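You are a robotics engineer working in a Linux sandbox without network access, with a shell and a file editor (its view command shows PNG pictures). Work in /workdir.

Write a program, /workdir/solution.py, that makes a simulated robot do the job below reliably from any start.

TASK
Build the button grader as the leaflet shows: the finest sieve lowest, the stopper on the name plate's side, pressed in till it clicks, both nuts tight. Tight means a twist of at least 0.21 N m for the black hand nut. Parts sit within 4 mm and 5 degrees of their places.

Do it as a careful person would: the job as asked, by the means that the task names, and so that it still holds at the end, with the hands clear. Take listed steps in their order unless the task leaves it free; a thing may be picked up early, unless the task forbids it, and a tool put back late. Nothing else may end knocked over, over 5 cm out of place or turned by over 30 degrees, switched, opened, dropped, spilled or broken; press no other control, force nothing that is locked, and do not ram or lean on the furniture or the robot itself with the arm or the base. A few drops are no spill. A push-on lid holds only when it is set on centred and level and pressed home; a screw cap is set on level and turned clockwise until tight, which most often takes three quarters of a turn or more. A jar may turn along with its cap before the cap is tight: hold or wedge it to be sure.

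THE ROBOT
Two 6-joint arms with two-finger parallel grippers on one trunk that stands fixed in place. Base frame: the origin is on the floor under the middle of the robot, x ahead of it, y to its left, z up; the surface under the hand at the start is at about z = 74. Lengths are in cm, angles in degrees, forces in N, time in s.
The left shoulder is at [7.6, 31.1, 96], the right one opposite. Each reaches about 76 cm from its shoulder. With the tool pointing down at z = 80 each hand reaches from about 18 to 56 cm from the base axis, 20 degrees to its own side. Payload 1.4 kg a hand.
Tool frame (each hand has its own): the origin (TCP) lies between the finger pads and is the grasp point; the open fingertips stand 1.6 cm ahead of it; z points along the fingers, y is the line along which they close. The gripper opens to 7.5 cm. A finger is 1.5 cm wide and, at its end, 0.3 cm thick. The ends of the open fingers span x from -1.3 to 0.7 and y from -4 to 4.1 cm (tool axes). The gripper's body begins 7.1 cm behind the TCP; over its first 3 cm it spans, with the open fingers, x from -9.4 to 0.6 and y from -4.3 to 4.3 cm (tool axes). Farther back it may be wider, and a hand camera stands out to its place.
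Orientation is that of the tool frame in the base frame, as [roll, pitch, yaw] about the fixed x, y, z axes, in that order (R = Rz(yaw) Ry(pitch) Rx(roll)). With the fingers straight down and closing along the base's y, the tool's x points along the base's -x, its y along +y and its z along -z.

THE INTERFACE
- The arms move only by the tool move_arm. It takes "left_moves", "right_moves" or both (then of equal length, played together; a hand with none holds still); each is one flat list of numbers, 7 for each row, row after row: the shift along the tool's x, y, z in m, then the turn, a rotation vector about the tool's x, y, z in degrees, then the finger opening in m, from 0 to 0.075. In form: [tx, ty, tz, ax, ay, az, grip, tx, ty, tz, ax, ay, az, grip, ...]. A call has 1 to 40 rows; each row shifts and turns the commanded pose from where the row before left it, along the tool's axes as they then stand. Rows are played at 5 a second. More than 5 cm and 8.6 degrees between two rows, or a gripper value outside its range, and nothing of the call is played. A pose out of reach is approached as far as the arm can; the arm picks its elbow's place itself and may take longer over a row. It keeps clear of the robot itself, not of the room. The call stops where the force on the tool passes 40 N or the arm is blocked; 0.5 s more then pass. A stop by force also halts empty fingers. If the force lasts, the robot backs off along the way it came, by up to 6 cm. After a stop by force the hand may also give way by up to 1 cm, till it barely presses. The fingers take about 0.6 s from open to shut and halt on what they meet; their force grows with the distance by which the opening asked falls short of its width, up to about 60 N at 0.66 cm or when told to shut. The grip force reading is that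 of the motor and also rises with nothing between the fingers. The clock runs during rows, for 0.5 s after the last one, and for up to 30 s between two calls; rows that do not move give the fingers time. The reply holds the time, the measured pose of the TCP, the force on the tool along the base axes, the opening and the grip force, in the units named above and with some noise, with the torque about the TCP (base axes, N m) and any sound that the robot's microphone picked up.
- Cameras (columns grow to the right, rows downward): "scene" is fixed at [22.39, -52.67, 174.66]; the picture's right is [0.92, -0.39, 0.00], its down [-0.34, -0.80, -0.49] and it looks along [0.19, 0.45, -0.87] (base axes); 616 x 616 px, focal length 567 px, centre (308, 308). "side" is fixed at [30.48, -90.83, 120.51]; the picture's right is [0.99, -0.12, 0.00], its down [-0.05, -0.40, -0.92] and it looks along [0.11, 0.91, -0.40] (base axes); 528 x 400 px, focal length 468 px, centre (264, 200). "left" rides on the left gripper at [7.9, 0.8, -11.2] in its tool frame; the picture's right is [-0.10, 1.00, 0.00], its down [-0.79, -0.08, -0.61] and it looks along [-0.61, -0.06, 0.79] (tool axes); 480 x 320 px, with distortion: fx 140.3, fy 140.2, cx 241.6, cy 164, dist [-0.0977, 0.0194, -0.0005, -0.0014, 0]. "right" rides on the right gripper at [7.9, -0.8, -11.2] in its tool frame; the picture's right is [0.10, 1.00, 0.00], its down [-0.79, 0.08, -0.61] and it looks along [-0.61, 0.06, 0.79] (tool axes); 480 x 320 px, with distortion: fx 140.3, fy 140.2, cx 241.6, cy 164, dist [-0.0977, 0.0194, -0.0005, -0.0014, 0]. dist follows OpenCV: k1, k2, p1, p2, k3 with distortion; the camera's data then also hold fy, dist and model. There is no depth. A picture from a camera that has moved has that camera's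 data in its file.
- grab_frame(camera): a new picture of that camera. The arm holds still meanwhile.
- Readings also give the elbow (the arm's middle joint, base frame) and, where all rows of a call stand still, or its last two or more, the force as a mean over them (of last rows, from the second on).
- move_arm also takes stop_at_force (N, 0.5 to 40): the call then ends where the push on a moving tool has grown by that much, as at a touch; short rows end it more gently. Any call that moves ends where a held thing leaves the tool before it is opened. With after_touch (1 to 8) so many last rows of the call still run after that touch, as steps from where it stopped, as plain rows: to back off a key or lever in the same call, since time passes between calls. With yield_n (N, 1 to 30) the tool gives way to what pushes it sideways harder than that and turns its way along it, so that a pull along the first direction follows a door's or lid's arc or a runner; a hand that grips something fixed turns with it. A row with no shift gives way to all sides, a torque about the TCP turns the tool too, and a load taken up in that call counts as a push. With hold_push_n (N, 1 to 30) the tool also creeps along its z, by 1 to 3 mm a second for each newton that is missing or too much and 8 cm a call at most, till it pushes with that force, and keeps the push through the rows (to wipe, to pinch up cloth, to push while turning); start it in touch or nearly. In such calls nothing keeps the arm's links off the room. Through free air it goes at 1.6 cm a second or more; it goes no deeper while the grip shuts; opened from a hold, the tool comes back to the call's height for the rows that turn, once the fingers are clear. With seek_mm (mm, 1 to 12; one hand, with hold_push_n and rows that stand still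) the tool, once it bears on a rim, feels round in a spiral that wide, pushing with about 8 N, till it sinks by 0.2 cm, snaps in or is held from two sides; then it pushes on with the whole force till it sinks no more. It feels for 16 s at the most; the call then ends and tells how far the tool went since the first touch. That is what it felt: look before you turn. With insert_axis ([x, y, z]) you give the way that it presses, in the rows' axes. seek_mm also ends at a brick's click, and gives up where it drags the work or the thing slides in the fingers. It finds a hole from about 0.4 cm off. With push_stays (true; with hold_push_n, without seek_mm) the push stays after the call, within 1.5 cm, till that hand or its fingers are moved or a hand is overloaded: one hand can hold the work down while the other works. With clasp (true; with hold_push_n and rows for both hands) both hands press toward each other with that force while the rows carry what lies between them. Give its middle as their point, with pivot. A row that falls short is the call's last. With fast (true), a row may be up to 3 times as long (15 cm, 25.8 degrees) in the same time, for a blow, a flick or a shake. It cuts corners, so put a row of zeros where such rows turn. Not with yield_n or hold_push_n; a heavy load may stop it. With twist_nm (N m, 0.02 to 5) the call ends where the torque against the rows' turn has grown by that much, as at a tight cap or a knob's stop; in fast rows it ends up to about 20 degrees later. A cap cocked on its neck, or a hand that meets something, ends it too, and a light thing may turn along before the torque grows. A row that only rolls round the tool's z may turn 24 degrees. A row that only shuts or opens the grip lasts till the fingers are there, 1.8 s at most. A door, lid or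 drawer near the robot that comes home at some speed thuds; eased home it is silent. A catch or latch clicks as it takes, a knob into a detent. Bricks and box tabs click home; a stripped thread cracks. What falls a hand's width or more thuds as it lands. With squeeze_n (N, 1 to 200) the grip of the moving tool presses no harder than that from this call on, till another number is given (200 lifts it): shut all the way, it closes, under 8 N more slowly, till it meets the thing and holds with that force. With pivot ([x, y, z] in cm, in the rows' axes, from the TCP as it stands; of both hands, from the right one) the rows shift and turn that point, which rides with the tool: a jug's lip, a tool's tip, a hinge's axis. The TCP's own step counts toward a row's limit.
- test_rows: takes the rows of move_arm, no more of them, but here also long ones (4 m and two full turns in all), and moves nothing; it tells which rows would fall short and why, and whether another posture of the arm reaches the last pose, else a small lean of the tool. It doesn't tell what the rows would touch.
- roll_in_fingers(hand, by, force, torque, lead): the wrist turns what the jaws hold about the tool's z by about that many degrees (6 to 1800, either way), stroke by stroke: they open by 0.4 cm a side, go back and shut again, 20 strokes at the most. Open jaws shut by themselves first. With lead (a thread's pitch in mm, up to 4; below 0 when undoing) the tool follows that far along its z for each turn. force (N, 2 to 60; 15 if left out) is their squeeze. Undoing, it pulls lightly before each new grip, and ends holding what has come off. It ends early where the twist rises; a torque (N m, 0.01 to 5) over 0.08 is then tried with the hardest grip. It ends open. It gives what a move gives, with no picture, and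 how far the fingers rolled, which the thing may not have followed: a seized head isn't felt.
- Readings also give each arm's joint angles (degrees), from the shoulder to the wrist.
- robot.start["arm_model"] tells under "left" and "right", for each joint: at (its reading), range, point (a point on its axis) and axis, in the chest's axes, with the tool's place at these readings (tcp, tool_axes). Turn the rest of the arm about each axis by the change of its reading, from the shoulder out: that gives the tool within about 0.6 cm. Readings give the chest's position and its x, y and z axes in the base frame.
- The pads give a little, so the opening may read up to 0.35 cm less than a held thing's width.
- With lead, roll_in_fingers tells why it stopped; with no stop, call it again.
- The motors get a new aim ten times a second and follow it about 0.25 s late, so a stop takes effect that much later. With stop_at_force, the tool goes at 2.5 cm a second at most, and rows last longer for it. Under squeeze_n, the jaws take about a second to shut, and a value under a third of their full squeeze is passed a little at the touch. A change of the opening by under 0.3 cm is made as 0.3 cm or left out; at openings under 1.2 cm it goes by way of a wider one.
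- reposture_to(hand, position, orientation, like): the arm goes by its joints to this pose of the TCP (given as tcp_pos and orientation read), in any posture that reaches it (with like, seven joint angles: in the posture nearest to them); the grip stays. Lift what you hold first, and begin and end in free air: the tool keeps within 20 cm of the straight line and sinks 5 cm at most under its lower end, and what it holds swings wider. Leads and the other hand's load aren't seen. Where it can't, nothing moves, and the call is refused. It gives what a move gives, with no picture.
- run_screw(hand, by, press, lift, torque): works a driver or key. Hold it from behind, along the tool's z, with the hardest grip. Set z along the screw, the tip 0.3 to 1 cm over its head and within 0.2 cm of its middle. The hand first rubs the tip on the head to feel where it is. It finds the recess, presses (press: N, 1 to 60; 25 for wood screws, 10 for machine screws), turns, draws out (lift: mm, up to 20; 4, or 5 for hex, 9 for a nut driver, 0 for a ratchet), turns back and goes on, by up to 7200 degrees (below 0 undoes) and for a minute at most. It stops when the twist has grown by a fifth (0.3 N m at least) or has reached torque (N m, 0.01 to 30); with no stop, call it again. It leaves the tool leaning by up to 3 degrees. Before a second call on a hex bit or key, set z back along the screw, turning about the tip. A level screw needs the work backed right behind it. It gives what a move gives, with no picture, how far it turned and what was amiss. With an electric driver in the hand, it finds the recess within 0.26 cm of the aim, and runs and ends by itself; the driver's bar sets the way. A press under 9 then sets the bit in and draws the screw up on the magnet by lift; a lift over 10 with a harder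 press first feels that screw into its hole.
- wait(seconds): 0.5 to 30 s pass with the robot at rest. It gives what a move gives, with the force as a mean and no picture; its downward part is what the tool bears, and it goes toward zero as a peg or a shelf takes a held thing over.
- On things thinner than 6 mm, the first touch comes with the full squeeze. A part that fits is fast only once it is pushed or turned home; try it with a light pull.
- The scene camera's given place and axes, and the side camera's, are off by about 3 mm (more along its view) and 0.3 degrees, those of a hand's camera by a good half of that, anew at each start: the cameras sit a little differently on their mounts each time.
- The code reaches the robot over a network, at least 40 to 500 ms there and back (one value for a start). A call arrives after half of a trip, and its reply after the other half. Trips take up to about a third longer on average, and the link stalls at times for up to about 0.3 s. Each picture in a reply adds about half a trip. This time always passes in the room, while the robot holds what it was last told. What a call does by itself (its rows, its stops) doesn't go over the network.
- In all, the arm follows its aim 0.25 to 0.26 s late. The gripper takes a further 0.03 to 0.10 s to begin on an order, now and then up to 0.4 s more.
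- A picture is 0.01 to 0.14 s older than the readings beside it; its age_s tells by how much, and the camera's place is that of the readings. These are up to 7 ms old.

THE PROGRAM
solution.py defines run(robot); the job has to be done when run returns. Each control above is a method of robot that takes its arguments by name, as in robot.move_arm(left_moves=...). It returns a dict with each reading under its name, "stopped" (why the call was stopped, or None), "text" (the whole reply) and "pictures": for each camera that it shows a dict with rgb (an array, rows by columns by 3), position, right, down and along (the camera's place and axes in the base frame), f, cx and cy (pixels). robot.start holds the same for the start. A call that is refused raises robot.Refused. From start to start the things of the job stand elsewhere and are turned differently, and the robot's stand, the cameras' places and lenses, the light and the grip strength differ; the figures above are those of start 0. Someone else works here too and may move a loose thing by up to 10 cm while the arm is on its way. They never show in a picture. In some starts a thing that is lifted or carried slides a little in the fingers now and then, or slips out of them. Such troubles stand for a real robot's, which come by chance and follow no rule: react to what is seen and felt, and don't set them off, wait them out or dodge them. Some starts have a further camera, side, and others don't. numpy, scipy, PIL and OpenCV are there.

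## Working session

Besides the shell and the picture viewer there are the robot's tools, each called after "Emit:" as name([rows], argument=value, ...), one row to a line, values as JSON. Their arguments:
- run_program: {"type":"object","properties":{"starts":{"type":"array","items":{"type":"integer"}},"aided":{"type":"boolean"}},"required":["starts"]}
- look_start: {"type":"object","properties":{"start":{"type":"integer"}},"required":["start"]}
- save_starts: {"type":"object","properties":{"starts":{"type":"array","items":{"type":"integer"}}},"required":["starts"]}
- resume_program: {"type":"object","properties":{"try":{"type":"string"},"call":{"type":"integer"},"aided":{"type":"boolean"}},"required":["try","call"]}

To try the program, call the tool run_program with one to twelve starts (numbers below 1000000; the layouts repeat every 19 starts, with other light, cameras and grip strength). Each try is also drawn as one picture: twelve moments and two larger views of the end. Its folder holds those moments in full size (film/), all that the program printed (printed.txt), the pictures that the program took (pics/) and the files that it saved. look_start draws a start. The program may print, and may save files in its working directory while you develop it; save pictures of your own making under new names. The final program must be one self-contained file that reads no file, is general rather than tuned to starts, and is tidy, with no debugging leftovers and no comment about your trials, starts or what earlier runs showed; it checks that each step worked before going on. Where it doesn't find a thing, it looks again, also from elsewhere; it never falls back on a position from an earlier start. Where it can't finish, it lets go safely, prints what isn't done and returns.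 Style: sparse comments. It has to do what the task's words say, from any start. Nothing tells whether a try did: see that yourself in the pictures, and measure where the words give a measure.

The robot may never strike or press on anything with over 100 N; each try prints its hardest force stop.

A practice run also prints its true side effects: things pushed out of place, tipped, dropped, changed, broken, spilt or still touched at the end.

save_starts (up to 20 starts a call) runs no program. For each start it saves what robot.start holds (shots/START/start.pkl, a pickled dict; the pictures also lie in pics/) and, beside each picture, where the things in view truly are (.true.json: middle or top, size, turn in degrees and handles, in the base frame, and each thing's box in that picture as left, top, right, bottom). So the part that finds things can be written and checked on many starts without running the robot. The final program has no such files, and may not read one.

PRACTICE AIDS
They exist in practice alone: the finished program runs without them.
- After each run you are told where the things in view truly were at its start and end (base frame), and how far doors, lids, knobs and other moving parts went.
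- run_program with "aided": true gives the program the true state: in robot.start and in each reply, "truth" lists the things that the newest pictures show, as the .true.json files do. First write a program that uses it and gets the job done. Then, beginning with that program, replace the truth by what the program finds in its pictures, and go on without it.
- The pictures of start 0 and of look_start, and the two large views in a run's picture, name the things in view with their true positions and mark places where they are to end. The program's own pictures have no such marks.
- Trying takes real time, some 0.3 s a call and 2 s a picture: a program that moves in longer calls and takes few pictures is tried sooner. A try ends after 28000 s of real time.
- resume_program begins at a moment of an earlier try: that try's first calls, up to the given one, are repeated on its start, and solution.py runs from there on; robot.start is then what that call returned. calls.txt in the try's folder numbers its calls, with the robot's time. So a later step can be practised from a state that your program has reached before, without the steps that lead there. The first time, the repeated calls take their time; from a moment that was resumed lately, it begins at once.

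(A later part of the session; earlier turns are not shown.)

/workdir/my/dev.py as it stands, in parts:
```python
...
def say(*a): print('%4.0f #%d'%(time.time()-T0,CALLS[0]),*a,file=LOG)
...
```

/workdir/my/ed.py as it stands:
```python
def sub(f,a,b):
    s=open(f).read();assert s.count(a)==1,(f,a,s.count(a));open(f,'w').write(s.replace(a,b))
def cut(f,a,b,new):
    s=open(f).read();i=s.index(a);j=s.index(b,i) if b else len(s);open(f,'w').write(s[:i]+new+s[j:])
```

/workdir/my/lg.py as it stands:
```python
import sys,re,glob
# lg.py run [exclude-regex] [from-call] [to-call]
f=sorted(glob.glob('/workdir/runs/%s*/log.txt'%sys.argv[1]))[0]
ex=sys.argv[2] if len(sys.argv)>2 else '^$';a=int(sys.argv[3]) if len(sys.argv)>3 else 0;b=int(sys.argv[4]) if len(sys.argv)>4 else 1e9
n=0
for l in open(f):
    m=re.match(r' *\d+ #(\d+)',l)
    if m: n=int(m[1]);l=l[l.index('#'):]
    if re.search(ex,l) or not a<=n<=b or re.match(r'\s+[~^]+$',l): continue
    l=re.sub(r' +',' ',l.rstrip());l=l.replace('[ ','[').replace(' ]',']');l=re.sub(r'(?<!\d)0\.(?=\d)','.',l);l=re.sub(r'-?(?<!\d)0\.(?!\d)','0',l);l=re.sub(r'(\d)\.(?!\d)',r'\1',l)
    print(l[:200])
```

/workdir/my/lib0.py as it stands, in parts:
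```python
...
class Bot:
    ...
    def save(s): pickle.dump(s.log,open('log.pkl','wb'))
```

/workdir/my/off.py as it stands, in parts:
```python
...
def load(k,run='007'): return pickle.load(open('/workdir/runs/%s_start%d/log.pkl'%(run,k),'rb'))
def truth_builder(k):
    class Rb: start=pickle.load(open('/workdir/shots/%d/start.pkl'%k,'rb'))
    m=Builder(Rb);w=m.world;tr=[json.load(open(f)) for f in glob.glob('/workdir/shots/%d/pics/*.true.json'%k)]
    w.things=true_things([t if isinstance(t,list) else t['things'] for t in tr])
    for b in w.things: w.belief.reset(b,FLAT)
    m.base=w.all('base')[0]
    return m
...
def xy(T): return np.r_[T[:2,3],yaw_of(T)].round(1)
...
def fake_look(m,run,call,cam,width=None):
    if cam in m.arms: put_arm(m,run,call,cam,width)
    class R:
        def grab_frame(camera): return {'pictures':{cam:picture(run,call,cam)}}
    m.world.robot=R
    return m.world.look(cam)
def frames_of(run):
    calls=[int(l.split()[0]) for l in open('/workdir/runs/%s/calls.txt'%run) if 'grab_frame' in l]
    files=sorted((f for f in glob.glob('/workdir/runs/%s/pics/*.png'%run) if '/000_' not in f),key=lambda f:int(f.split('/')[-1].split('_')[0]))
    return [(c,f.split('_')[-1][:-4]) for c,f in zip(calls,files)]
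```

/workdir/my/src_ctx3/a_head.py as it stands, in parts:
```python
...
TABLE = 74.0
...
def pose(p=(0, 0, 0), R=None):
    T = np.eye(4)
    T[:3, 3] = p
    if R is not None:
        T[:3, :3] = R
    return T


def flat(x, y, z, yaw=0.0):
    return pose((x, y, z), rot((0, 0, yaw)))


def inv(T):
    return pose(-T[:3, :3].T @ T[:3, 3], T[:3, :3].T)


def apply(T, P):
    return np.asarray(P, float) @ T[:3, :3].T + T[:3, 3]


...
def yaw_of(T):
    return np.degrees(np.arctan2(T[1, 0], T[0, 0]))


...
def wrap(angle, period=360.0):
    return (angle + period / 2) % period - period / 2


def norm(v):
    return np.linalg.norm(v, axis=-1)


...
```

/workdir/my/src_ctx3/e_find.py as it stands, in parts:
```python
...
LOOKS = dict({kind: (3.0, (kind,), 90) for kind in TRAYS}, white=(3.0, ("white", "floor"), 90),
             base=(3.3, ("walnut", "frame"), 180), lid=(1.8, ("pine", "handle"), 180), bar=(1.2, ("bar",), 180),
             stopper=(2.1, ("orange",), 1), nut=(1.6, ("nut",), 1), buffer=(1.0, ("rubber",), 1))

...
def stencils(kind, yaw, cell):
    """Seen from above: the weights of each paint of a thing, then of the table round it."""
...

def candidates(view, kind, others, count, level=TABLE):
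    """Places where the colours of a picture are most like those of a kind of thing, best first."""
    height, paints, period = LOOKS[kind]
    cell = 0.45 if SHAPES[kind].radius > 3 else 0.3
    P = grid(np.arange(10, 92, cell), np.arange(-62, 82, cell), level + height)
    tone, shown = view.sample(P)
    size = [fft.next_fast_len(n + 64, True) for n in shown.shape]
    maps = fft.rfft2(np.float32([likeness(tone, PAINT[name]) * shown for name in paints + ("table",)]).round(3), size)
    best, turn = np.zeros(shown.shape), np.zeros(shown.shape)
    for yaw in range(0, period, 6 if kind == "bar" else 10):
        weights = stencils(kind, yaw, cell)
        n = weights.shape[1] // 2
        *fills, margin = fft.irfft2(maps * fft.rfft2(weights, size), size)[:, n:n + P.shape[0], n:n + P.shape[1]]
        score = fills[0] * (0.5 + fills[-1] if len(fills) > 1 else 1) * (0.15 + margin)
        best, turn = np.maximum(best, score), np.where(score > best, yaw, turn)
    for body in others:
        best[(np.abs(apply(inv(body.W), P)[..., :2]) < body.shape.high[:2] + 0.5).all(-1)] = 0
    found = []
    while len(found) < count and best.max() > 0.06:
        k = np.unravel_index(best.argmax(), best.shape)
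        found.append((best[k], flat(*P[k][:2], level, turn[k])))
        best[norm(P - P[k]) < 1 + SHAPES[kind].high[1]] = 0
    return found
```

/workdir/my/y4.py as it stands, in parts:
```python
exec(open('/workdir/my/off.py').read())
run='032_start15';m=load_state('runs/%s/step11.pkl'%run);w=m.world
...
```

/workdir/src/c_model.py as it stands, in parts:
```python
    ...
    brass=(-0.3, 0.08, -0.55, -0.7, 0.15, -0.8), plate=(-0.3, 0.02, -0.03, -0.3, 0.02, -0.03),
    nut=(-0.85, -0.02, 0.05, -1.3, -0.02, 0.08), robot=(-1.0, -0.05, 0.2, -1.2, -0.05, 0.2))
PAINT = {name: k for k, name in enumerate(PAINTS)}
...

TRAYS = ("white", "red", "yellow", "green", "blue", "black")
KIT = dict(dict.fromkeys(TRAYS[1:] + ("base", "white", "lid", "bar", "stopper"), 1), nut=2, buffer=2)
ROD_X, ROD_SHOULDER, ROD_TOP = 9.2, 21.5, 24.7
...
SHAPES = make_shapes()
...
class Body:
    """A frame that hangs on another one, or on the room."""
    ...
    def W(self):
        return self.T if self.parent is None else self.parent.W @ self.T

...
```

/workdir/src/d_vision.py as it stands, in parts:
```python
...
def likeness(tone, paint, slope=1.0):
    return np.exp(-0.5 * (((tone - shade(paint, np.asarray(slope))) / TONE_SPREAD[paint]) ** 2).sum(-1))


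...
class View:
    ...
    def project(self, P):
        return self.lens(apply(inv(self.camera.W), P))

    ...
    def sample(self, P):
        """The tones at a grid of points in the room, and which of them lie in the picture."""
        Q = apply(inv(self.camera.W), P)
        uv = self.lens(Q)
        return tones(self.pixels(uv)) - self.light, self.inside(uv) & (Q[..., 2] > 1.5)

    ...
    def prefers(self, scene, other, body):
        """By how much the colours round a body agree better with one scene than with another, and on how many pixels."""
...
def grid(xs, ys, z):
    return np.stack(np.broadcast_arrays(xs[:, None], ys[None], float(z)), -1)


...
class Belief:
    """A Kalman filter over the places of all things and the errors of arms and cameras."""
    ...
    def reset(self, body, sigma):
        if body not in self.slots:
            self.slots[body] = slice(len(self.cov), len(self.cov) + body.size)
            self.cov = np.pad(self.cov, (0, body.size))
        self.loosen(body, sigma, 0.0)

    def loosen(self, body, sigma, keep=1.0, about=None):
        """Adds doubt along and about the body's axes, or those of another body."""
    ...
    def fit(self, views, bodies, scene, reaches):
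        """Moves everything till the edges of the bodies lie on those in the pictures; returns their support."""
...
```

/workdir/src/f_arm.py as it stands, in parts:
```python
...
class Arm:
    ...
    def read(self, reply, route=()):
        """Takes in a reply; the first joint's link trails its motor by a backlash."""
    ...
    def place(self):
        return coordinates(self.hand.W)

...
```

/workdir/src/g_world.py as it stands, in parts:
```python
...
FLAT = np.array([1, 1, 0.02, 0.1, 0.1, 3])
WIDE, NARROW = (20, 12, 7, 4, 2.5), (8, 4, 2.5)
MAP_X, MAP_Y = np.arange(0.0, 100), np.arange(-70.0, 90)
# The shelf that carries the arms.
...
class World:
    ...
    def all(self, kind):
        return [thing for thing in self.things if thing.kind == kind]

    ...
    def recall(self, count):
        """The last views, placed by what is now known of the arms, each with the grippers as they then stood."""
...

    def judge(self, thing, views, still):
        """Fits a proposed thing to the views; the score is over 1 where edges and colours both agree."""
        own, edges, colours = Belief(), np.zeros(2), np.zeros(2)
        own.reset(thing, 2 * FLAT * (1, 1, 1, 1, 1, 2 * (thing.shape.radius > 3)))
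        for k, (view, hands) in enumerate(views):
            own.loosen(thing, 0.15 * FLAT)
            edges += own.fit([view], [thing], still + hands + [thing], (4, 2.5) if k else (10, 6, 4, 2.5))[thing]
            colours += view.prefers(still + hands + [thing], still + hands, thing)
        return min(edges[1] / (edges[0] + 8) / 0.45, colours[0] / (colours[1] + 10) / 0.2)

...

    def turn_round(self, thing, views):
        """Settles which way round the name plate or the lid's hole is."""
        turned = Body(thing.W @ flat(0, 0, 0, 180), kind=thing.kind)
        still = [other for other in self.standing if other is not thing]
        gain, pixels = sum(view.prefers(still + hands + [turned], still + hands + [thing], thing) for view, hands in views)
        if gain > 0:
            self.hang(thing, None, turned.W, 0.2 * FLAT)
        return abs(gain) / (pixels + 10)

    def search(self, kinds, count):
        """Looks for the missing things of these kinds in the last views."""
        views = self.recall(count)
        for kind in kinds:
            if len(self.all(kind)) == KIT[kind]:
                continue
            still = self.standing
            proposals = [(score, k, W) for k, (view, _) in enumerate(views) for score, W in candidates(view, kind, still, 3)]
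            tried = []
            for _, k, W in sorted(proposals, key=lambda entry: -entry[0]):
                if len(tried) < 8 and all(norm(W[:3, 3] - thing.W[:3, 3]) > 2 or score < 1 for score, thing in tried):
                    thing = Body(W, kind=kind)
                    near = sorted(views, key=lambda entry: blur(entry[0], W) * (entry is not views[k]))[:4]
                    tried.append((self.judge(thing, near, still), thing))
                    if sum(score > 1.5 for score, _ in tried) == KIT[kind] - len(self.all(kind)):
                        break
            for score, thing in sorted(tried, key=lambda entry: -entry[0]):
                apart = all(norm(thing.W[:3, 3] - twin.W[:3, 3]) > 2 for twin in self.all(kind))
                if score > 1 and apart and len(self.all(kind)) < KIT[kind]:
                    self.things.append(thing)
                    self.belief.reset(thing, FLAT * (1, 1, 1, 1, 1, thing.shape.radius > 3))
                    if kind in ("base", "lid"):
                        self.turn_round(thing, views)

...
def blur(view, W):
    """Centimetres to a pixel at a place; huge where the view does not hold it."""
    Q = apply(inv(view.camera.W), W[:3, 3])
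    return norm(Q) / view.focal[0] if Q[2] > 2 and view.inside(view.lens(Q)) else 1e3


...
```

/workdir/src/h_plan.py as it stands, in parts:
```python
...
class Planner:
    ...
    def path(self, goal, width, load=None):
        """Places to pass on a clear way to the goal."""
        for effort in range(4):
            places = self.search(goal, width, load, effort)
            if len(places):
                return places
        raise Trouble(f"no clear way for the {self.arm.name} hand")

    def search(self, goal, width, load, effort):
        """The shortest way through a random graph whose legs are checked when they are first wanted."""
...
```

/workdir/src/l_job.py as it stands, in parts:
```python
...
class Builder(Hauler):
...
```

```bash
cd /workdir; cp -r src my/src_032; cat my/y4.py; ls runs | tail -14; cat > my/e1.py <<'EOF'
import sys; sys.path.insert(0,'/workdir/my')
from ed import *
g='/workdir/src/g_world.py'
cut(g,'    def judge(self','    def turn_round','''    def fit_alone(self, thing, views, still):
        """Fits a proposed thing to the views; returns how well edges and colours agree, each over 1 if well."""
        own, edges, colours = Belief(), np.zeros(2), np.zeros(2)
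        own.reset(thing, 2 * FLAT * (1, 1, 1, 1, 1, 2 * (thing.shape.radius > 3)))
        for k, (view, hands) in enumerate(views):
            own.loosen(thing, 0.15 * FLAT)
            edges += own.fit([view], [thing], still + hands + [thing], (4, 2.5) if k else (10, 6, 4, 2.5))[thing]
            colours += view.prefers(still + hands + [thing], still + hands, thing)
        return edges[1] / (edges[0] + 8) / 0.45, colours[0] / (colours[1] + 10) / 0.2

    def judge(self, kind, W, views, still):
        """The score and the body of the best fit that begins at W or at a place easily mistaken for it."""
        thing = Body(W, kind=kind)
        fits = {thing: self.fit_alone(thing, views, still)}
        for T in MISTAKES.get(kind, ()) if min(fits[thing]) > 0.5 else ():
            twin = Body(thing.W @ T, kind=kind)
            fits[twin] = self.fit_alone(twin, views, still)
        best = max(fits, key=lambda body: sum(fits[body]) + 0.1 * (body is thing))
        return min(fits[best]), best

    def has_rival(self, thing):
        """Whether the last view shows the thing better at another place."""
        views, still = self.recall(1), [other for other in self.standing if other is not thing]
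        score, own = self.judge(thing.kind, thing.W, views, still)
        if norm((own.W - thing.W)[:3, 3]) > 0.8 or thing.kind == "lid" and abs(yaw_of(inv(own.W) @ thing.W)) > 45:
            return True
        rivals = [self.judge(thing.kind, W, views, still) for _, W in candidates(views[0][0], thing.kind, still, 2)
                  if norm((W - own.W)[:3, 3]) < 14]
        return any(better > max(score + 0.1, 1) and norm((rival.W - own.W)[:3, 3]) > 0.6 for better, rival in rivals)

''')
sub(g,'''                    thing = Body(W, kind=kind)
                    near = sorted(views, key=lambda entry: blur(entry[0], W) * (entry is not views[k]))[:4]
                    tried.append((self.judge(thing, near, still), thing))
''','''                    near = sorted(views, key=lambda entry: blur(entry[0], W) * (entry is not views[k]))[:4]
                    tried.append(self.judge(kind, W, near, still))
''')
sub(g,'''MAP_X, MAP_Y =''','''MISTAKES = dict(bar=(pose((2.5, 0, 0)), pose((-2.5, 0, 0))), lid=(flat(0, 0, 0, 90), flat(0, 0, 0, -90)))
MAP_X, MAP_Y =''')
sub('/workdir/src/c_model.py','nut=(-0.85, -0.02, 0.05,','nut=(-0.75, -0.05, 0.17,')
EOF
python3 my/e1.py; ls my/*.py | tr '\n' ' '
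```

```text
exec(open('/workdir/my/off.py').read())
run='032_start15';m=load_state('runs/%s/step11.pkl'%run);w=m.world
calls=[int(l.split()[0]) for l in open('/workdir/runs/%s/calls.txt'%run) if 'grab_frame' in l]
files=sorted((f for f in glob.glob('/workdir/runs/%s/pics/*.png'%run) if '/000_' not in f),key=lambda f:int(f.split('/')[-1].split('_')[0]))
ims=[]
for c,f in list(zip(calls,files))[-14:]:
    cam=f.split('_')[-1][:-4]
    if cam=='left': continue
    v,_=fake_look(m,run,c,cam);v=v[0]
    for p in ((42,-42.3),(51,-41)):
        W=flat(*p,TABLE)
        if blur(v,W)>9: continue
        uv=v.project(W[:3,3]+(0,0,1));ims.append(cv2.resize(cv2.getRectSubPix(v.rgb,(30,30),tuple(map(float,uv))),None,fx=5,fy=5,interpolation=cv2.INTER_NEAREST))
        t=Body(W,kind='nut');own=Belief();own.reset(t,2*FLAT*(1,1,1,1,1,0));sc=w.standing+[SHELF]
        e=own.fit([v],[t],sc+[t],(10,6,4,2.5))[t];cc=v.prefers(sc+[t],sc,t)
        P=apply(t.W,np.array([[[1.1*np.cos(a),1.1*np.sin(a),1.6] for a in range(6)]]))
        print(c,cam,xy(t.W),'edges %.2f colour %.2f'%(e[1]/(e[0]+8)/.45,cc[0]/(cc[1]+10)/.2),v.sample(P)[0][0].mean(0),[(round(float(s),2),xy(W)[:2].tolist()) for s,W in candidates(v,'nut',w.standing,3)])
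Image.fromarray(np.uint8(np.hstack(ims[:9]).clip(0,255))).save('/tmp/a.png')
030_start9
031_start2
032_start1
032_start12
032_start13
032_start14
032_start15
032_start2
032_start3
032_start5
032_start6
032_start7
032_start8
032_start9
my/dev.py my/dev2.py my/e1.py my/e2.py my/e3.py my/e4.py my/e5.py my/e6.py my/e7.py my/e8.py my/e9.py my/ed.py my/en.py my/kin.py my/kin0.py my/lg.py my/lib0.py my/mont.py my/off.py my/plot.py my/r1.py my/r2.py my/r3.py my/show.py my/sl.py my/t1.py my/t2.py my/t3.py my/t4.py my/t5.py my/t6.py my/t7.py my/t8.py my/t9.py my/tab.py my/u1.py my/u2.py my/u3.py my/u4.py my/u5.py my/u6.py my/u7.py my/u8.py my/u9.py my/v1.py my/vis0.py my/w1.py my/x1.py my/x2.py my/x3.py my/x4.py my/x5.py my/x6.py my/x7.py my/xb.py my/y1.py my/y2.py my/y3.py my/y4.py my/y5.py my/y6.py my/y7.py 
```

```bash
cd /workdir; export OMP_NUM_THREADS=1 OPENBLAS_NUM_THREADS=1; python3 my/y4.py; grep -l "search(" my/*.py; python3 my/lg.py 032_start15 'stack|reach|STATE|sight|turn|width|let_go|nest' | tail -30
```

```text
832 scene [ 41.9 -42.3   0. ] edges 1.66 colour -0.03 [-0.5  -0.09  0.31] [(0.43, [51.1, -41.0]), (0.24, [28.3, 32.2]), (0.23, [27.1, 34.6])]
832 scene [ 50.9 -40.9  -0. ] edges 1.61 colour 1.76 [-0.52 -0.08  0.3 ] [(0.43, [51.1, -41.0]), (0.24, [28.3, 32.2]), (0.23, [27.1, 34.6])]
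836 scene [ 41.9 -42.3  -0. ] edges 1.54 colour -0.04 [-0.46 -0.08  0.3 ] [(0.37, [51.1, -41.0]), (0.23, [73.9, -6.8]), (0.22, [49.0, 39.7])]
836 scene [ 50.9 -40.9   0. ] edges 1.34 colour 1.32 [-0.43 -0.08  0.29] [(0.37, [51.1, -41.0]), (0.23, [73.9, -6.8]), (0.22, [49.0, 39.7])]
840 scene [ 41.9 -42.3   0. ] edges 1.66 colour -0.05 [-0.53 -0.08  0.31] [(0.44, [51.1, -41.0]), (0.29, [28.6, 22.6]), (0.23, [46.3, -14.6])]
840 scene [ 50.9 -40.9   0. ] edges 1.60 colour 1.76 [-0.53 -0.08  0.31] [(0.44, [51.1, -41.0]), (0.29, [28.6, 22.6]), (0.23, [46.3, -14.6])]
844 scene [ 41.9 -42.3  -0. ] edges 1.55 colour -0.02 [-0.45 -0.08  0.31] [(0.36, [51.1, -41.0]), (0.22, [73.6, -5.9]), (0.22, [78.4, 74.5])]
844 scene [ 50.9 -40.9  -0. ] edges 1.32 colour 1.27 [-0.42 -0.08  0.3 ] [(0.36, [51.1, -41.0]), (0.22, [73.6, -5.9]), (0.22, [78.4, 74.5])]
847 right [ 41.9 -42.1   0. ] edges 1.28 colour -0.25 [-0.85  0.01  0.03] [(0.28, [69.7, -54.8]), (0.27, [67.0, -54.8]), (0.26, [72.4, -54.8])]
847 right [ 50.8 -40.7   0. ] edges 1.27 colour 0.48 [-1.18  0.03 -0.02] [(0.28, [69.7, -54.8]), (0.27, [67.0, -54.8]), (0.26, [72.4, -54.8])]
848 scene [ 41.9 -42.3   0. ] edges 1.69 colour 0.01 [-0.64 -0.09  0.31] [(0.45, [50.8, -41.0]), (0.24, [49.0, 39.7]), (0.22, [78.4, 74.5])]
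848 scene [ 50.9 -40.9   0. ] edges 1.62 colour 2.04 [-0.61 -0.08  0.3 ] [(0.45, [50.8, -41.0]), (0.24, [49.0, 39.7]), (0.22, [78.4, 74.5])]
852 scene [ 41.9 -42.3  -0. ] edges 1.57 colour -0.02 [-0.47 -0.08  0.3 ] [(0.38, [51.1, -41.0]), (0.24, [49.0, 39.7]), (0.23, [73.9, -6.8])]
852 scene [ 50.9 -40.9  -0. ] edges 1.35 colour 1.38 [-0.44 -0.08  0.29] [(0.38, [51.1, -41.0]), (0.24, [49.0, 39.7]), (0.23, [73.9, -6.8])]
855 right [ 41.9 -42.2   0. ] edges 1.39 colour 0.05 [-1.25  0.05 -0.15] [(0.25, [50.2, -55.7]), (0.24, [62.8, -55.7]), (0.23, [65.5, -55.7])]
855 right [ 50.9 -40.9   0. ] edges 1.25 colour 0.41 [-1.33  0.12 -0.43] [(0.25, [50.2, -55.7]), (0.24, [62.8, -55.7]), (0.23, [65.5, -55.7])]
856 scene [ 41.9 -42.3  -0. ] edges 1.60 colour -0.05 [-0.51 -0.08  0.29] [(0.37, [51.1, -41.0]), (0.25, [49.0, 39.7]), (0.23, [73.9, -6.8])]
856 scene [ 50.9 -40.9  -0. ] edges 1.28 colour 1.37 [-0.44 -0.08  0.3 ] [(0.37, [51.1, -41.0]), (0.25, [49.0, 39.7]), (0.23, [73.9, -6.8])]
my/en.py
my/lg.py
my/sl.py
my/u7.py
#804 TROUBLE cannot find: nut
#804 recover
#805 == nut
#808 search ['nut']
#812 search ['nut']
#816 search ['nut']
#820 search ['nut']
#824 search ['nut']
#828 search ['nut']
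#832 search ['nut']
#836 search ['nut']
#840 search ['nut']
#844 search ['nut']
#848 search ['nut']
#852 search ['nut']
#856 search ['nut']
#856 TROUBLE cannot find: nut
#856 Traceback (most recent call last):
 File "solution.py", line 1991, in run
 m.build();say('DONE');print('DONE')
 File "solution.py", line 1871, in build
 self.step()
 File "solution.py", line 1942, in g
 r=f(s,*a,**k)
 File "solution.py", line 1859, in step
 self.find_missing(("base", kind))
 File "solution.py", line 1833, in find_missing
 raise Trouble("cannot find: " + ", ".join(missing()))
<run_path>.Trouble: cannot find: nut
```

```bash
cd /workdir; export OMP_NUM_THREADS=1 OPENBLAS_NUM_THREADS=1; cat my/u7.py; ls runs | grep -E '^00[5-9]' | tr '\n' ' '; ls runs/007_start0 | head -20; ls runs/032_start15 | grep -v '^o0' | tr '\n' ' '; head -40 runs/032_start15/calls.txt | cut -c1-150
```

```text
exec(open('/workdir/my/off.py').read())
ims=[]
for k in map(int,sys.argv[2:]):
    L=load(k);T=true_things([s[2]['truth'] for s in L]);t0=time.time()
    class Rb: start=pickle.load(open('/workdir/shots/%d/start.pkl'%k,'rb'))
    w=World(Rb);P=Rb.start['pictures'];BIG=[q for q in KIT if SHAPES[q].radius>3 and q!='bar']
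    w.look('scene',pictures=P);w.search(BIG,1);n0=len(w.things)
    for s in L:
        if s[1]=='scene': continue
        for a in w.arms.values(): a.read(s[3])
        w.look(s[1],pictures=s[2]['pictures'])
        if len(w.things)<3: w.search(BIG,1)
    t1=time.time();w.search(KIT,20);tr=[w.turn_round(w.all(q)[0],w.recall(20)) for q in('base','lid')];t2=time.time();w.map_table()
    A_=np.array([b.W[:2,3] for b in w.things]);tt=[min([o for o in T if o.kind==b.kind],key=lambda o:norm(o.T[:3,3]-b.T[:3,3])) for b in w.things];B_=np.array([o.T[:2,3] for o in tt])
    za,zb=A_@[1,1j],B_@[1,1j];r=np.vdot(za[:n0]-za[:n0].mean(),zb[:n0]-zb[:n0].mean());r/=abs(r);e=np.abs((za-za[:n0].mean())*r+zb[:n0].mean()-zb)
    print(k,'first',n0,'all',len(w.things),'t %.0f %.0f %.0f'%(t1-t0,t2-t1,time.time()-t2),'gauge',np.round(zb[:n0].mean()-za[:n0].mean(),1),'%.1f'%np.degrees(np.angle(r)),'err',e.max().round(2),w.things[e.argmax()].kind,'turn',np.array(tr),[(b.kind,round(wrap(yaw_of(o.T)-yaw_of(b.T)))) for b,o in zip(w.things,tt) if b.kind in('base','lid')],[q for q in KIT if len(w.all(q))<KIT[q]])
    im=np.dstack([np.clip(w.table*40,0,200),np.clip(w.table*40,0,200),(w.tall<0)*255]).astype(np.uint8)
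    for b in w.things: cv2.circle(im,(int(b.W[1,3]+70),int(b.W[0,3])),int(b.shape.high[0]),(0,100,0))
    ims.append(im[::-1,::-1])
cv2.imwrite('my/%s.png'%sys.argv[1],cv2.resize(np.hstack(ims),None,fx=2,fy=2,interpolation=0))
005_start0 005_start10 005_start3 005_start6 006_start0 006_start6 007_start0 007_start1 007_start2 007_start3 007_start4 007_start5 007_start6 007_start7 007_start8 007_start9 008_start16 008_start3 009_start16 calls.txt
film
film.png
log.pkl
pics
printed.txt
solution.py
calls.txt cen0.pkl cen1.pkl cen2.pkl cen3.pkl cen4.pkl cen5.pkl cen6.pkl cen7.pkl film film.png in10.pkl in7.pkl in8.pkl in9.pkl log.txt pics printed.txt rec596.pkl rec648.pkl rec700.pkl rec752.pkl rec804.pkl solution.py step0.pkl step1.pkl step10.pkl step11.pkl step2.pkl step3.pkl step4.pkl step5.pkl step6.pkl step7.pkl step8.pkl step9.pkl 1 0.1 s grab_frame
2 5.9 s move_arm
3 8.7 s move_arm
4 9.7 s move_arm
5 9.8 s grab_frame
6 13.7 s move_arm
7 13.8 s grab_frame
8 17.3 s move_arm
9 17.4 s grab_frame
10 22.1 s move_arm
11 22.2 s grab_frame
12 27.4 s move_arm
13 27.5 s grab_frame
14 31.4 s move_arm
15 31.4 s grab_frame
16 34.0 s move_arm
17 35.0 s move_arm
18 35.0 s grab_frame
19 39.0 s move_arm
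20 39.1 s grab_frame
21 42.5 s move_arm
22 42.6 s grab_frame
23 47.3 s move_arm
24 47.4 s grab_frame
25 52.5 s move_arm
26 52.6 s grab_frame
27 56.5 s move_arm
28 56.6 s grab_frame
29 59.0 s move_arm
30 59.1 s grab_frame
31 75.1 s grab_frame
32 75.3 s grab_frame
33 75.4 s grab_frame
34 85.0 s move_arm
35 85.1 s grab_frame
36 87.1 s move_arm
37 87.2 s grab_frame
38 89.0 s move_arm
39 90.4 s move_arm
40 91.2 s move_arm
```

```bash
cd /workdir; export OMP_NUM_THREADS=1 OPENBLAS_NUM_THREADS=1
python3 - <<'EOF'
import sys; sys.path.insert(0,'/workdir/my')
from ed import *
c='/workdir/src/c_model.py'
sub(c,'nut=(-0.75, -0.05, 0.17,','nut=(-0.85, -0.04, 0.13,')
sub(c,'''
TRAYS = (''','''TONE_SPREAD[PAINT["nut"]] = (0.42, 0.1, 0.25)

TRAYS = (''')
EOF
cat > my/sv.py <<'EOF'
# replay the survey of runs offline
exec(open('/workdir/my/off.py').read())
for run in sys.argv[1:]:
    k=int(run.split('start')[1]);t0=time.time()
    class Rb: start=pickle.load(open('/workdir/shots/%d/start.pkl'%k,'rb'))
    m=Builder(Rb);w=m.world;T=truth_builder(k).world.things;large=[q for q in KIT if SHAPES[q].radius>3 and q!='bar']
    F=frames_of(run)[:14];S={}
    j=World.judge
    def judge(s,kind,*a):
        r=j(s,kind,*a);S.setdefault(kind,[]).append(r);return r
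    for n,(c,cam) in enumerate(F):
        fake_look(m,run,c,cam)
        if n==0 or len(w.things)<3: w.search(large,1)
    World.judge=judge;w.search(KIT,13);World.judge=j
    for th in w.all('base')+w.all('lid'): w.turn_round(th,w.recall(13))
    def near(b): return min([o for o in T if o.kind==b.kind],key=lambda o:norm(o.T[:3,3]-b.T[:3,3]),default=b)
    bad=[(b.kind,xy(b.W).tolist()) for b in w.things if norm((near(b).T-b.T)[:3,3])>1.6 or b.shape.radius>3 and abs(wrap(yaw_of(b.T)-yaw_of(near(b).T),dict(base=360,lid=360,bar=180).get(b.kind,90)))>5]
    print(run,'%.0fs'%(time.time()-t0),'missing',[q for q in KIT if len(w.all(q))<KIT[q]],'bad',bad,'|',*['%s %s'%(q,' '.join('%.1f%s'%(s,'' if norm((near(b).T-b.T)[:3,3])<1.6 else 'x') for s,b in v if s>0.5)) for q,v in S.items()],flush=True)
EOF
ls runs | grep -E '^03[02]' | tr '\n' ' '; ls shots | tr '\n' ' '
(python3 my/sv.py 032_start15 032_start14 032_start13 032_start12 032_start9 032_start8 032_start7 > /tmp/a.txt 2>&1 &) ; python3 my/sv.py 032_start6 032_start5 032_start3 032_start2 032_start1 030_start0 030_start4 ; sleep 20; cat /tmp/a.txt
```

```text
030_start0 030_start1 030_start10 030_start11 030_start12 030_start2 030_start3 030_start4 030_start5 030_start6 030_start8 030_start9 032_start1 032_start12 032_start13 032_start14 032_start15 032_start2 032_start3 032_start5 032_start6 032_start7 032_start8 032_start9 0 1 10 11 12 13 14 15 16 17 18 2 3 4 5 6 7 8 9 032_start6 18s missing [] bad [] | bar 2.0 stopper 1.9 nut 1.7 1.7 buffer 1.9 1.8
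032_start5 17s missing ['nut'] bad [] | bar 2.1 stopper 2.0 nut 1.6 buffer 1.4 1.7
032_start3 17s missing [] bad [] | black 1.6 bar 2.1 stopper 1.8 nut 1.7 1.3 buffer 1.6 1.1
032_start2 18s missing [] bad [] | green 1.8 blue 2.0 bar 1.9 stopper 1.6 nut 1.6 1.8 buffer 1.7 1.8
032_start1 18s missing ['nut'] bad [] | black 2.0 bar 2.0 stopper 1.9 nut 0.9 buffer 1.9 1.9
030_start0 17s missing [] bad [] | bar 2.0 stopper 1.6 nut 1.7 1.6 buffer 1.6 1.8
030_start4 26s missing [] bad [] | white 1.4 0.9x 0.5x 0.5x 0.8x lid 1.5 bar 1.6 stopper 1.8 nut 1.7 1.7 buffer 1.8 1.1
032_start15 19s missing ['nut'] bad [] | bar 1.9 stopper 1.8 nut 1.7 buffer 1.8 2.0
032_start14 16s missing [] bad [] | bar 2.0 stopper 1.9 nut 1.6 1.6 buffer 1.7 1.8
032_start13 15s missing [] bad [] | bar 2.0 stopper 1.9 nut 1.7 1.7 buffer 1.8 1.7
032_start12 18s missing [] bad [] | white 1.5 bar 1.9 stopper 1.9 nut 1.7 1.6 buffer 1.2 1.8
032_start9 16s missing [] bad [('white', [62.0, 52.5, 46.9])] | bar 2.0 stopper 1.9 nut 1.7 1.7 buffer 1.5 1.9
032_start8 16s missing [] bad [] | bar 2.0 stopper 1.9 nut 1.7 1.7 buffer 1.8 1.9
032_start7 19s missing [] bad [] | bar 2.0 stopper 1.9 nut 1.6 1.6 buffer 1.8 1.8
```

```bash
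cd /workdir; export OMP_NUM_THREADS=1 OPENBLAS_NUM_THREADS=1
cat > my/sv2.py <<'EOF'
exec(open('/workdir/my/off.py').read())
rows=[]
for run in sys.argv[2:]:
    k=int(run.split('start')[1]);t0=time.time();kind=sys.argv[1]
    class Rb: start=pickle.load(open('/workdir/shots/%d/start.pkl'%k,'rb'))
    m=Builder(Rb);w=m.world;T=truth_builder(k).world.things;large=[q for q in KIT if SHAPES[q].radius>3 and q!='bar']
    F=frames_of(run)[:14]
    for n,(c,cam) in enumerate(F):
        fake_look(m,run,c,cam)
        if n==0 or len(w.things)<3: w.search(large,1)
    w.search([q for q in KIT if q!=kind],13)
    views=w.recall(13);tt=[t for t in T if t.kind==kind];print(run,[xy(t.W) for t in tt])
    P=sorted([(s,n,W) for n,(v,_) in enumerate(views) for s,W in candidates(v,kind,w.standing,3)],key=lambda e:-e[0])
    print('  ',*['%.2f/%d(%.0f,%.0f)%s'%(s,n,*W[:2,3],'*' if min(norm((t.W-W)[:3,3]) for t in tt)<2.5 else '') for s,n,W in P[:20]])
    for t in tt:
        ims=[]
        for v,h in sorted(views,key=lambda e:blur(e[0],t.W))[:4]+views[-1:]:
            b=Body(t.W,kind=kind);r=w.fit_alone(b,[(v,h)],w.standing);uv=v.project(b.W[:3,3]+(0,0,1));n=int(np.clip(3*t.shape.radius/blur(v,t.W),16,200))
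            ims.append(cv2.resize(cv2.getRectSubPix(v.rgb,(n,n),tuple(map(float,uv))),(120,120),interpolation=cv2.INTER_NEAREST));print('    %.2f %.1f %.1f'%(blur(v,t.W),*r),end='')
        print();rows.append(np.hstack(ims))
rows+=[0*rows[0]]*(len(rows)%2)
Image.fromarray(np.uint8(np.vstack([np.hstack(rows[i:i+2]) for i in range(0,len(rows),2)]).clip(0,255))).save('/tmp/a.png')
EOF
python3 my/sv2.py nut 032_start5 032_start1 032_start15 032_start3; python3 my/lg.py 032_start9 'stack|reach|STATE' | head -8
```

```text
032_start5 [array([ 72.9, -25.2,   9. ]), array([ 51.5, -15.6, -37. ])]
   0.57/4(61,62) 0.52/8(51,-17)* 0.52/4(35,70) 0.49/12(51,-17)* 0.49/9(51,-17)* 0.47/3(68,-18) 0.47/12(72,-27)* 0.46/3(51,-15)* 0.45/7(43,17) 0.45/5(49,66) 0.44/11(55,-42) 0.43/6(40,-43) 0.42/3(69,-21) 0.42/0(30,-22) 0.41/2(51,-16)* 0.41/9(72,-27)* 0.41/1(50,-16)* 0.40/5(71,-20) 0.40/10(71,-27)* 0.39/5(77,-29)
    0.18 1.5 2.3    0.33 1.0 1.3    0.36 0.0 -2.1    0.36 1.3 2.0    0.18 1.5 2.3
    0.17 1.5 2.4    0.27 1.5 2.6    0.29 1.5 2.2    0.34 1.1 1.1    0.17 1.5 2.4
032_start1 [array([ 20.9, -26.5, 179. ]), array([ 22.1, -32.1, 153. ])]
   0.51/5(51,66) 0.50/12(22,-34)* 0.50/4(61,62) 0.47/0(42,41) 0.46/6(43,-14) 0.44/12(49,-25) 0.44/12(32,-40) 0.41/11(54,-42) 0.41/4(35,70) 0.41/6(63,65) 0.41/0(61,-14) 0.40/6(49,37) 0.39/2(50,-21) 0.37/8(60,16) 0.37/0(21,-24) 0.36/9(68,46) 0.36/4(64,67) 0.36/5(55,67) 0.35/5(59,69) 0.34/9(67,44)
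    0.11 1.7 3.0    0.27 1.5 1.7    0.42 1.5 1.1    0.49 1.2 0.4    0.11 1.7 3.0
    0.11 1.7 3.1    0.27 1.5 1.7    0.28 1.6 2.0    0.45 1.2 0.9    0.11 1.7 3.1
032_start15 [array([ 42. , -42.3, 101. ]), array([ 51., -41.,  18.])]
   0.50/2(35,-23) 0.45/12(42,-42)* 0.44/10(42,-42)* 0.43/0(34,-22) 0.43/11(62,-7) 0.42/12(51,-41)* 0.42/4(63,62) 0.41/5(50,66) 0.40/1(35,-23) 0.40/9(68,64) 0.40/9(83,65) 0.38/9(69,66) 0.37/1(87,-22) 0.36/7(85,55) 0.36/7(69,-55) 0.36/7(51,-41)* 0.35/1(83,-20) 0.35/4(35,71) 0.35/3(62,-22) 0.34/2(63,-3)
    0.16 1.6 1.7    0.27 1.5 2.1    0.29 1.4 1.5    0.34 1.2 1.0    0.16 1.6 1.7
    0.15 1.4 1.6    0.29 1.3 1.3    0.32 1.3 1.1    0.37 1.5 1.8    0.15 1.4 1.6
032_start3 [array([  27.3,  -29.6, -136. ]), array([ 35.1, -28.1,  30. ])]
   0.63/12(27,-30)* 0.60/7(35,-28)* 0.56/11(27,-30)* 0.53/5(49,66) 0.51/11(35,-29)* 0.50/4(61,61) 0.49/7(58,-7) 0.48/8(59,15) 0.48/6(42,-42) 0.47/0(42,41) 0.43/1(61,6) 0.43/6(74,59) 0.42/6(27,-30)* 0.41/2(54,-2) 0.39/0(74,-34) 0.38/0(45,41) 0.38/2(66,-28) 0.38/11(40,-24) 0.38/2(75,-51) 0.37/12(33,61)
    0.17 1.5 2.8    0.28 1.5 1.9    0.28 1.6 2.5    0.43 1.3 0.7    0.17 1.5 2.8
    0.17 0.2 0.2    0.29 1.5 2.7    0.30 1.4 2.4    0.31 1.3 1.3    0.17 0.2 0.2
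#1 search ['bar', 'stopper', 'nut', 'buffer']
#30 search []
#30 == white
#30 pick white [61.5 52.9 45.4] left 2.2 (25, 1, 0)
#32 sight white [352 236] rel [-37.12 21.57 .03 -.1 -.08 129.45] TRUE [-37.7 21.15 0] 40.0 0
#34 sight white [345 221] rel [-37.12 21.56 .03 -.11 -.08 129.51] TRUE [-37.7 21.15 0] 40.0 0
#37 width .74
#38 sight white [307 201] rel [-37.14 21.49 .03 -.12 -.09 129.53] TRUE [-37.7 21.15 0] 40.0 0Traceback (most recent call last):
  File "/workdir/my/lg.py", line 11, in <module>
    print(l[:200])
    ~~~~~^^^^^^^^^
BrokenPipeError: [Errno 32] Broken pipe
```

View /tmp/a.png

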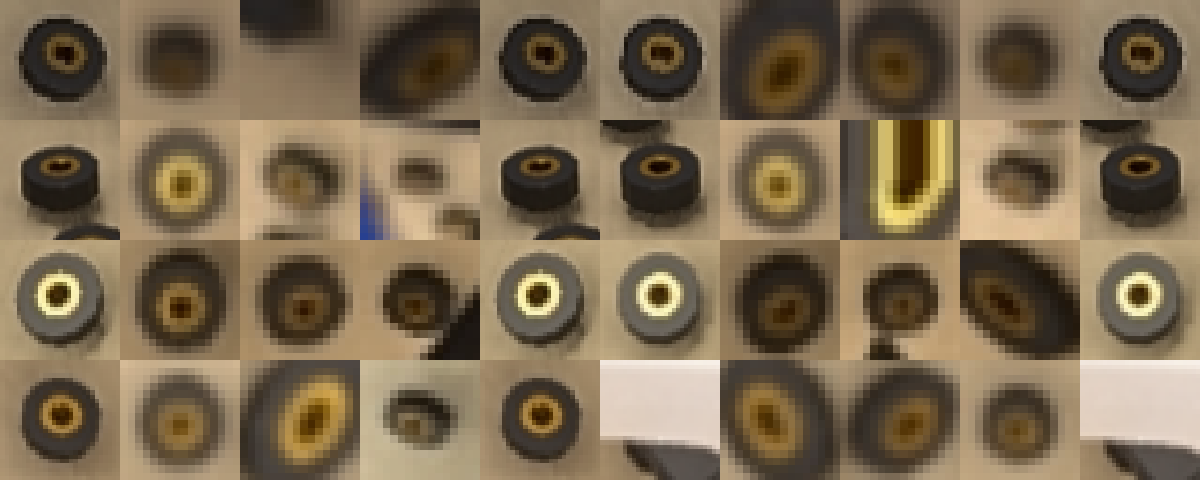

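```bash
cd /workdir; export OMP_NUM_THREADS=1 OPENBLAS_NUM_THREADS=1
python3 - <<'EOF'
import sys; sys.path.insert(0,'/workdir/my')
from ed import *
e='/workdir/src/e_find.py';g='/workdir/src/g_world.py'
sub(e,'nut=(1.6, ("nut",), 1)','nut=(1.6, ("nut", "brass"), 1)')
cut(e,'def candidates','','''def resemblance(view, kind, P, cell):
    """For each point of a grid: how much the picture looks like a thing there, at which yaw, and the view's say."""
    _, paints, period = LOOKS[kind]
    tone, shown = view.sample(P)
    size = [fft.next_fast_len(n + 64, True) for n in shown.shape]
    maps = fft.rfft2(np.float32([likeness(tone, PAINT[name]) * shown for name in paints + ("table",)]).round(3), size)
    best, turn = np.zeros((2,) + shown.shape)
    for yaw in range(0, period, 6 if kind == "bar" else 10):
        weights = stencils(kind, yaw, cell)
        n = weights.shape[1] // 2
        *fills, margin = fft.irfft2(maps * fft.rfft2(weights, size), size)[:, n:n + P.shape[0], n:n + P.shape[1]]
        score = fills[0] * (0.5 + fills[-1] if len(fills) > 1 else 1) * (0.15 + margin)
        best, turn = np.maximum(best, score), np.where(score > best, yaw, turn)
    return best, turn, shown * (view.focal[0] / norm(P - view.camera.W[:3, 3])) ** 2


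def candidates(views, kind, others, count):
    """Likely places of a kind of thing, each with the view that shows it; those on which the views agree come first."""
    cell = 0.45 if SHAPES[kind].radius > 3 else 0.3
    P = grid(np.arange(10, 92, cell), np.arange(-62, 82, cell), TABLE + LOOKS[kind][0])
    scores, turns, says = np.stack([resemblance(view, kind, P, cell) for view, _ in views], 1)
    for body in others:
        scores[:, (np.abs(apply(inv(body.W), P)[..., :2]) < body.shape.high[:2] + 0.5).all(-1)] = 0
    agreed = (says * [cv2.dilate(score, np.ones((9, 9))) for score in scores]).sum(0) / (says.sum(0) + 5)
    found = []
    for view, score, turn in zip(views, scores * agreed, turns):
        for _ in range(count):
            k = np.unravel_index(score.argmax(), score.shape)
            if score[k] > 0.003:
                found.append((score[k], view, flat(*P[k][:2], TABLE, turn[k])))
            score[norm(P - P[k]) < 1 + SHAPES[kind].high[1]] = 0
    return [entry[1:] for entry in sorted(found, key=lambda entry: -entry[0])]
''')
sub(g,'candidates(views[0][0], thing.kind, still, 2)','candidates(views, thing.kind, still, 2)')
cut(g,'            still = self.standing\n            proposals','                    tried.append','''            still, tried = self.standing, []
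            for first, W in candidates(views, kind, still, 3):
                if len(tried) < 10 and all(norm(W[:3, 3] - thing.W[:3, 3]) > 2 or score < 1 for score, thing in tried):
                    near = sorted(views, key=lambda entry: blur(entry[0], W) * (entry is not first))[:4]
''')
s=open('/workdir/my/sv2.py').read()
s=s.replace("P=sorted([(s,n,W) for n,(v,_) in enumerate(views) for s,W in candidates(v,kind,w.standing,3)],key=lambda e:-e[0])","P=[(0,views.index(v),W) for v,W in candidates(views,kind,w.standing,3)]").replace("'%.2f/%d(%.0f,%.0f)%s'%(s,n,","'%d(%.0f,%.0f)%s'%(n,")
open('/workdir/my/sv2.py','w').write(s)
EOF
python3 my/sv2.py nut 032_start5 032_start1 032_start15 032_start3 | grep -v '^    0'; python3 my/sv2.py buffer 030_start4 032_start12 032_start3 | grep -v '^    0'
```

```text
032_start5 [array([ 72.9, -25.2,   9. ]), array([ 51.5, -15.6, -37. ])]
   12(51,-17)* 8(51,-17)* 9(51,-17)* 3(51,-17)* 12(72,-27)* 7(51,-17)* 1(51,-17)* 2(51,-16)* 11(51,-17)* 0(51,-17)* 10(73,-27)* 6(50,-18)* 9(72,-27)* 5(72,-27)* 3(72,-26)* 6(52,-16)* 6(72,-27)* 3(74,-28) 7(73,-27)* 2(51,-18)
032_start1 [array([ 20.9, -26.5, 179. ]), array([ 22.1, -32.1, 153. ])]
   12(21,-26)* 12(22,-31)* 6(21,-26)* 0(21,-26)* 6(22,-31)* 0(22,-31)* 1(21,-26)* 2(21,-24)* 12(22,-34)* 1(22,-31)* 11(23,-32)* 2(21,-27)* 2(22,-30)* 5(51,66) 4(61,61) 11(48,-24) 0(61,-14) 6(43,-14) 4(63,63) 5(48,65)
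032_start15 [array([ 42. , -42.3, 101. ]), array([ 51., -41.,  18.])]
   10(42,-42)* 12(42,-42)* 11(42,-42)* 7(51,-41)* 10(51,-41)* 12(51,-41)* 0(42,-42)* 11(51,-41)* 6(42,-42)* 11(62,-7) 2(35,-23) 2(42,-42)* 0(34,-22) 0(51,-41)* 7(42,-41)* 6(33,-18) 1(42,-42)* 1(35,-23) 2(39,-9) 9(63,-7)
032_start3 [array([  27.3,  -29.6, -136. ]), array([ 35.1, -28.1,  30. ])]
   12(27,-30)* 11(27,-30)* 6(27,-30)* 7(35,-29)* 0(27,-30)* 11(35,-29)* 1(27,-30)* 6(35,-28)* 2(28,-31)* 1(35,-29)* 0(35,-28)* 2(28,-29)* 2(26,-29)* 5(50,66) 12(33,-30)* 0(32,-31) 1(32,-32) 4(61,61) 5(54,68) 7(58,-7)
030_start4 [array([ 39.7, -29.9, 104. ]), array([ 45.3, -12. ,  99. ])]
   11(39,-31)* 7(39,-31)* 12(39,-31)* 6(39,-31)* 0(39,-31)* 7(44,-13)* 1(39,-31)* 8(44,-13)* 11(44,-13)* 1(44,-13)* 10(39,-32)* 0(44,-13)* 2(44,-13)* 2(38,-31)* 6(43,-12)* 4(41,64) 8(77,-18) 9(77,-18) 12(42,63) 11(77,-19)
032_start12 [array([ 33.8, -35.7, -12. ]), array([ 52.3, -46.4, -98. ])]
   11(34,-36)* 6(34,-36)* 10(33,-36)* 10(52,-47)* 7(52,-47)* 11(52,-47)* 0(34,-36)* 1(33,-36)* 2(33,-37)* 0(52,-46)* 9(87,-61) 11(86,-61) 9(84,-61) 10(86,-61) 9(90,-61) 7(86,-60) 2(35,-36)* 7(88,-60) 0(72,19) 4(47,70)
032_start3 [array([  40.6,  -27.4, -148. ]), array([ 32.6, -33.6,  17. ])]
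   11(32,-34)* 10(32,-34)* 6(32,-34)* 7(40,-28)* 11(40,-28)* 0(33,-34)* 6(40,-28)* 1(32,-34)* 1(40,-28)* 0(40,-28)* 2(40,-28)* 2(32,-35)* 12(32,-34)* 12(24,-4) 3(68,41) 1(69,42) 6(39,-29) 5(29,70) 12(45,-44) 3(67,43)
```

```bash
cd /workdir; export OMP_NUM_THREADS=1 OPENBLAS_NUM_THREADS=1
python3 my/sv.py 032_start15 032_start14 032_start13 032_start12 032_start9 032_start8 032_start7 030_start10 > /tmp/a.txt 2>&1 & python3 my/sv.py 032_start6 032_start5 032_start3 032_start2 032_start1 030_start0 030_start4 030_start11; wait; cat /tmp/a.txt
```

```text
032_start6 16s missing [] bad [] | bar 2.0 stopper 1.9 nut 1.7 1.7 buffer 1.9 1.8
032_start5 15s missing [] bad [('nut', [72.6, -26.8, 0.0])] | bar 2.1 stopper 2.0 nut 1.5 1.5x 1.5x buffer 1.7 1.4 1.6
032_start3 21s missing [] bad [] | bar 2.1 stopper 1.8 nut 1.7 1.3 buffer 1.6 1.1 1.6
032_start2 16s missing [] bad [] | green 1.8 blue 2.0 bar 1.9 stopper 1.6 nut 1.6 1.8 buffer 1.7 1.8
032_start1 14s missing [] bad [] | black 2.0 bar 2.0 stopper 1.9 nut 1.8 1.7 buffer 1.9 1.9
030_start0 14s missing [] bad [] | bar 2.0 stopper 1.6 nut 1.7 1.6 buffer 1.8 1.6
030_start4 21s missing [] bad [] | white 1.4 0.9x 0.5x 0.5x 0.8x 0.7x 0.7x 0.9x lid 1.5 bar 1.6 stopper 1.8 nut 1.7 1.7 buffer 1.8 1.1 0.5x
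030_start11 14s missing [] bad [] | bar 2.1 stopper 1.8 nut 1.8 1.7 buffer 1.9 1.9
032_start15 17s missing [] bad [] | bar 1.9 stopper 1.8 nut 1.7 1.6 buffer 2.0 1.8
032_start14 14s missing [] bad [] | bar 2.0 stopper 1.9 nut 1.6 1.6 buffer 1.8 1.7
032_start13 16s missing [] bad [] | bar 2.0 stopper 1.9 nut 1.7 1.7 buffer 1.8 1.7
032_start12 19s missing [] bad [] | white 1.5 bar 1.9 stopper 1.9 nut 1.7 1.6 buffer 1.8 1.2
032_start9 13s missing [] bad [('white', [62.0, 52.5, 46.9])] | bar 2.0 stopper 1.9 nut 1.7 1.7 buffer 1.5 1.9 1.5 1.8
032_start8 14s missing [] bad [] | bar 2.0 stopper 1.9 nut 1.7 1.7 buffer 1.8 1.9
032_start7 14s missing [] bad [] | bar 2.1 stopper 1.9 nut 1.6 1.6 buffer 1.8 1.8
030_start10 14s missing [] bad [] | bar 2.0 stopper 1.8 nut 1.7 1.6 buffer 1.7 1.8
```

```bash
cd /workdir; for d in runs/03[02]_*; do echo "$(basename $d): $(grep -h TROUBLE $d/log.txt | sed -E 's/^ *[0-9]+ //; s/TROUBLE //' | awk '{k=$0; sub(/^#[0-9]+ /,"",k); if(k!=p) printf "%s; ", $0; p=k}' | cut -c1-330)"; done
```

```text
030_start0: 
030_start1: #373 the bar does not sit in its place; #568 the nut is not where it was; #696 the nut was not gripped; #710 the nut is not where it was; #737 the nut was not gripped; #773 the nut is not where it was; 
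030_start10: #151 the green is not where it was; 
030_start11: 
030_start12: #278 the stopper was not gripped; 
030_start2: #269 no hand reaches the stopper; 
030_start3: #405 the bar would not go in; 
030_start4: #71 a move was stopped: stopped in row 5 (right hand): the held thing left the tool; the commanded pose is now the measured one; #167 a move was stopped: stopped in row 4 (right hand): the held thing left the tool; the commanded pose is now the measured one; #818 the nut would not go in; 
030_start5: #33 no hand reaches the white; 
030_start6: #88 no clear way for the right hand; 
030_start8: #438 the buffer is not where it was; 
030_start9: #459 the buffer is not where it was; #501 the buffer was not gripped; #536 the buffer is not where it was; 
032_start1: #277 a move was stopped: stopped in row 27 (left hand): the held thing left the tool; the commanded pose is now the measured one; #411 the buffer is not where it was; 
032_start12: #321 a move was stopped: stopped in row 6 (left hand): the held thing left the tool; the commanded pose is now the measured one; #383 the lid does not sit in its place; 
032_start13: #112 the yellow is not where it was; 
032_start14: #239 the bar is not where it was; #511 the bar would not go in; 
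032_start15: #596 cannot find: nut; 
032_start2: #58 the red is not where it was; 
032_start3: #600 the nut would not go in; 
032_start5: #469 the base is not where it was; #727 the buffer is not where it was; 
032_start6: #352 a move was stopped: stopped in row 6 (left hand): the held thing left the tool; the commanded pose is now the measured one; #371 the lid was not gripped; #444 found no way to bring the stopper to its seat; 
032_start7: #108 a move was stopped: stopped in row 13 (left hand): the held thing left the tool; the commanded pose is now the measured one; #495 the buffer does not sit in its place; #503 a move was stopped: stopped in row 4 (right hand): the force on the tool passed its limit at 40 N (the readings are from after the stop); the commanded 
032_start8: 
032_start9: #519 an arm touched something; #619 the buffer would not go in; 
```

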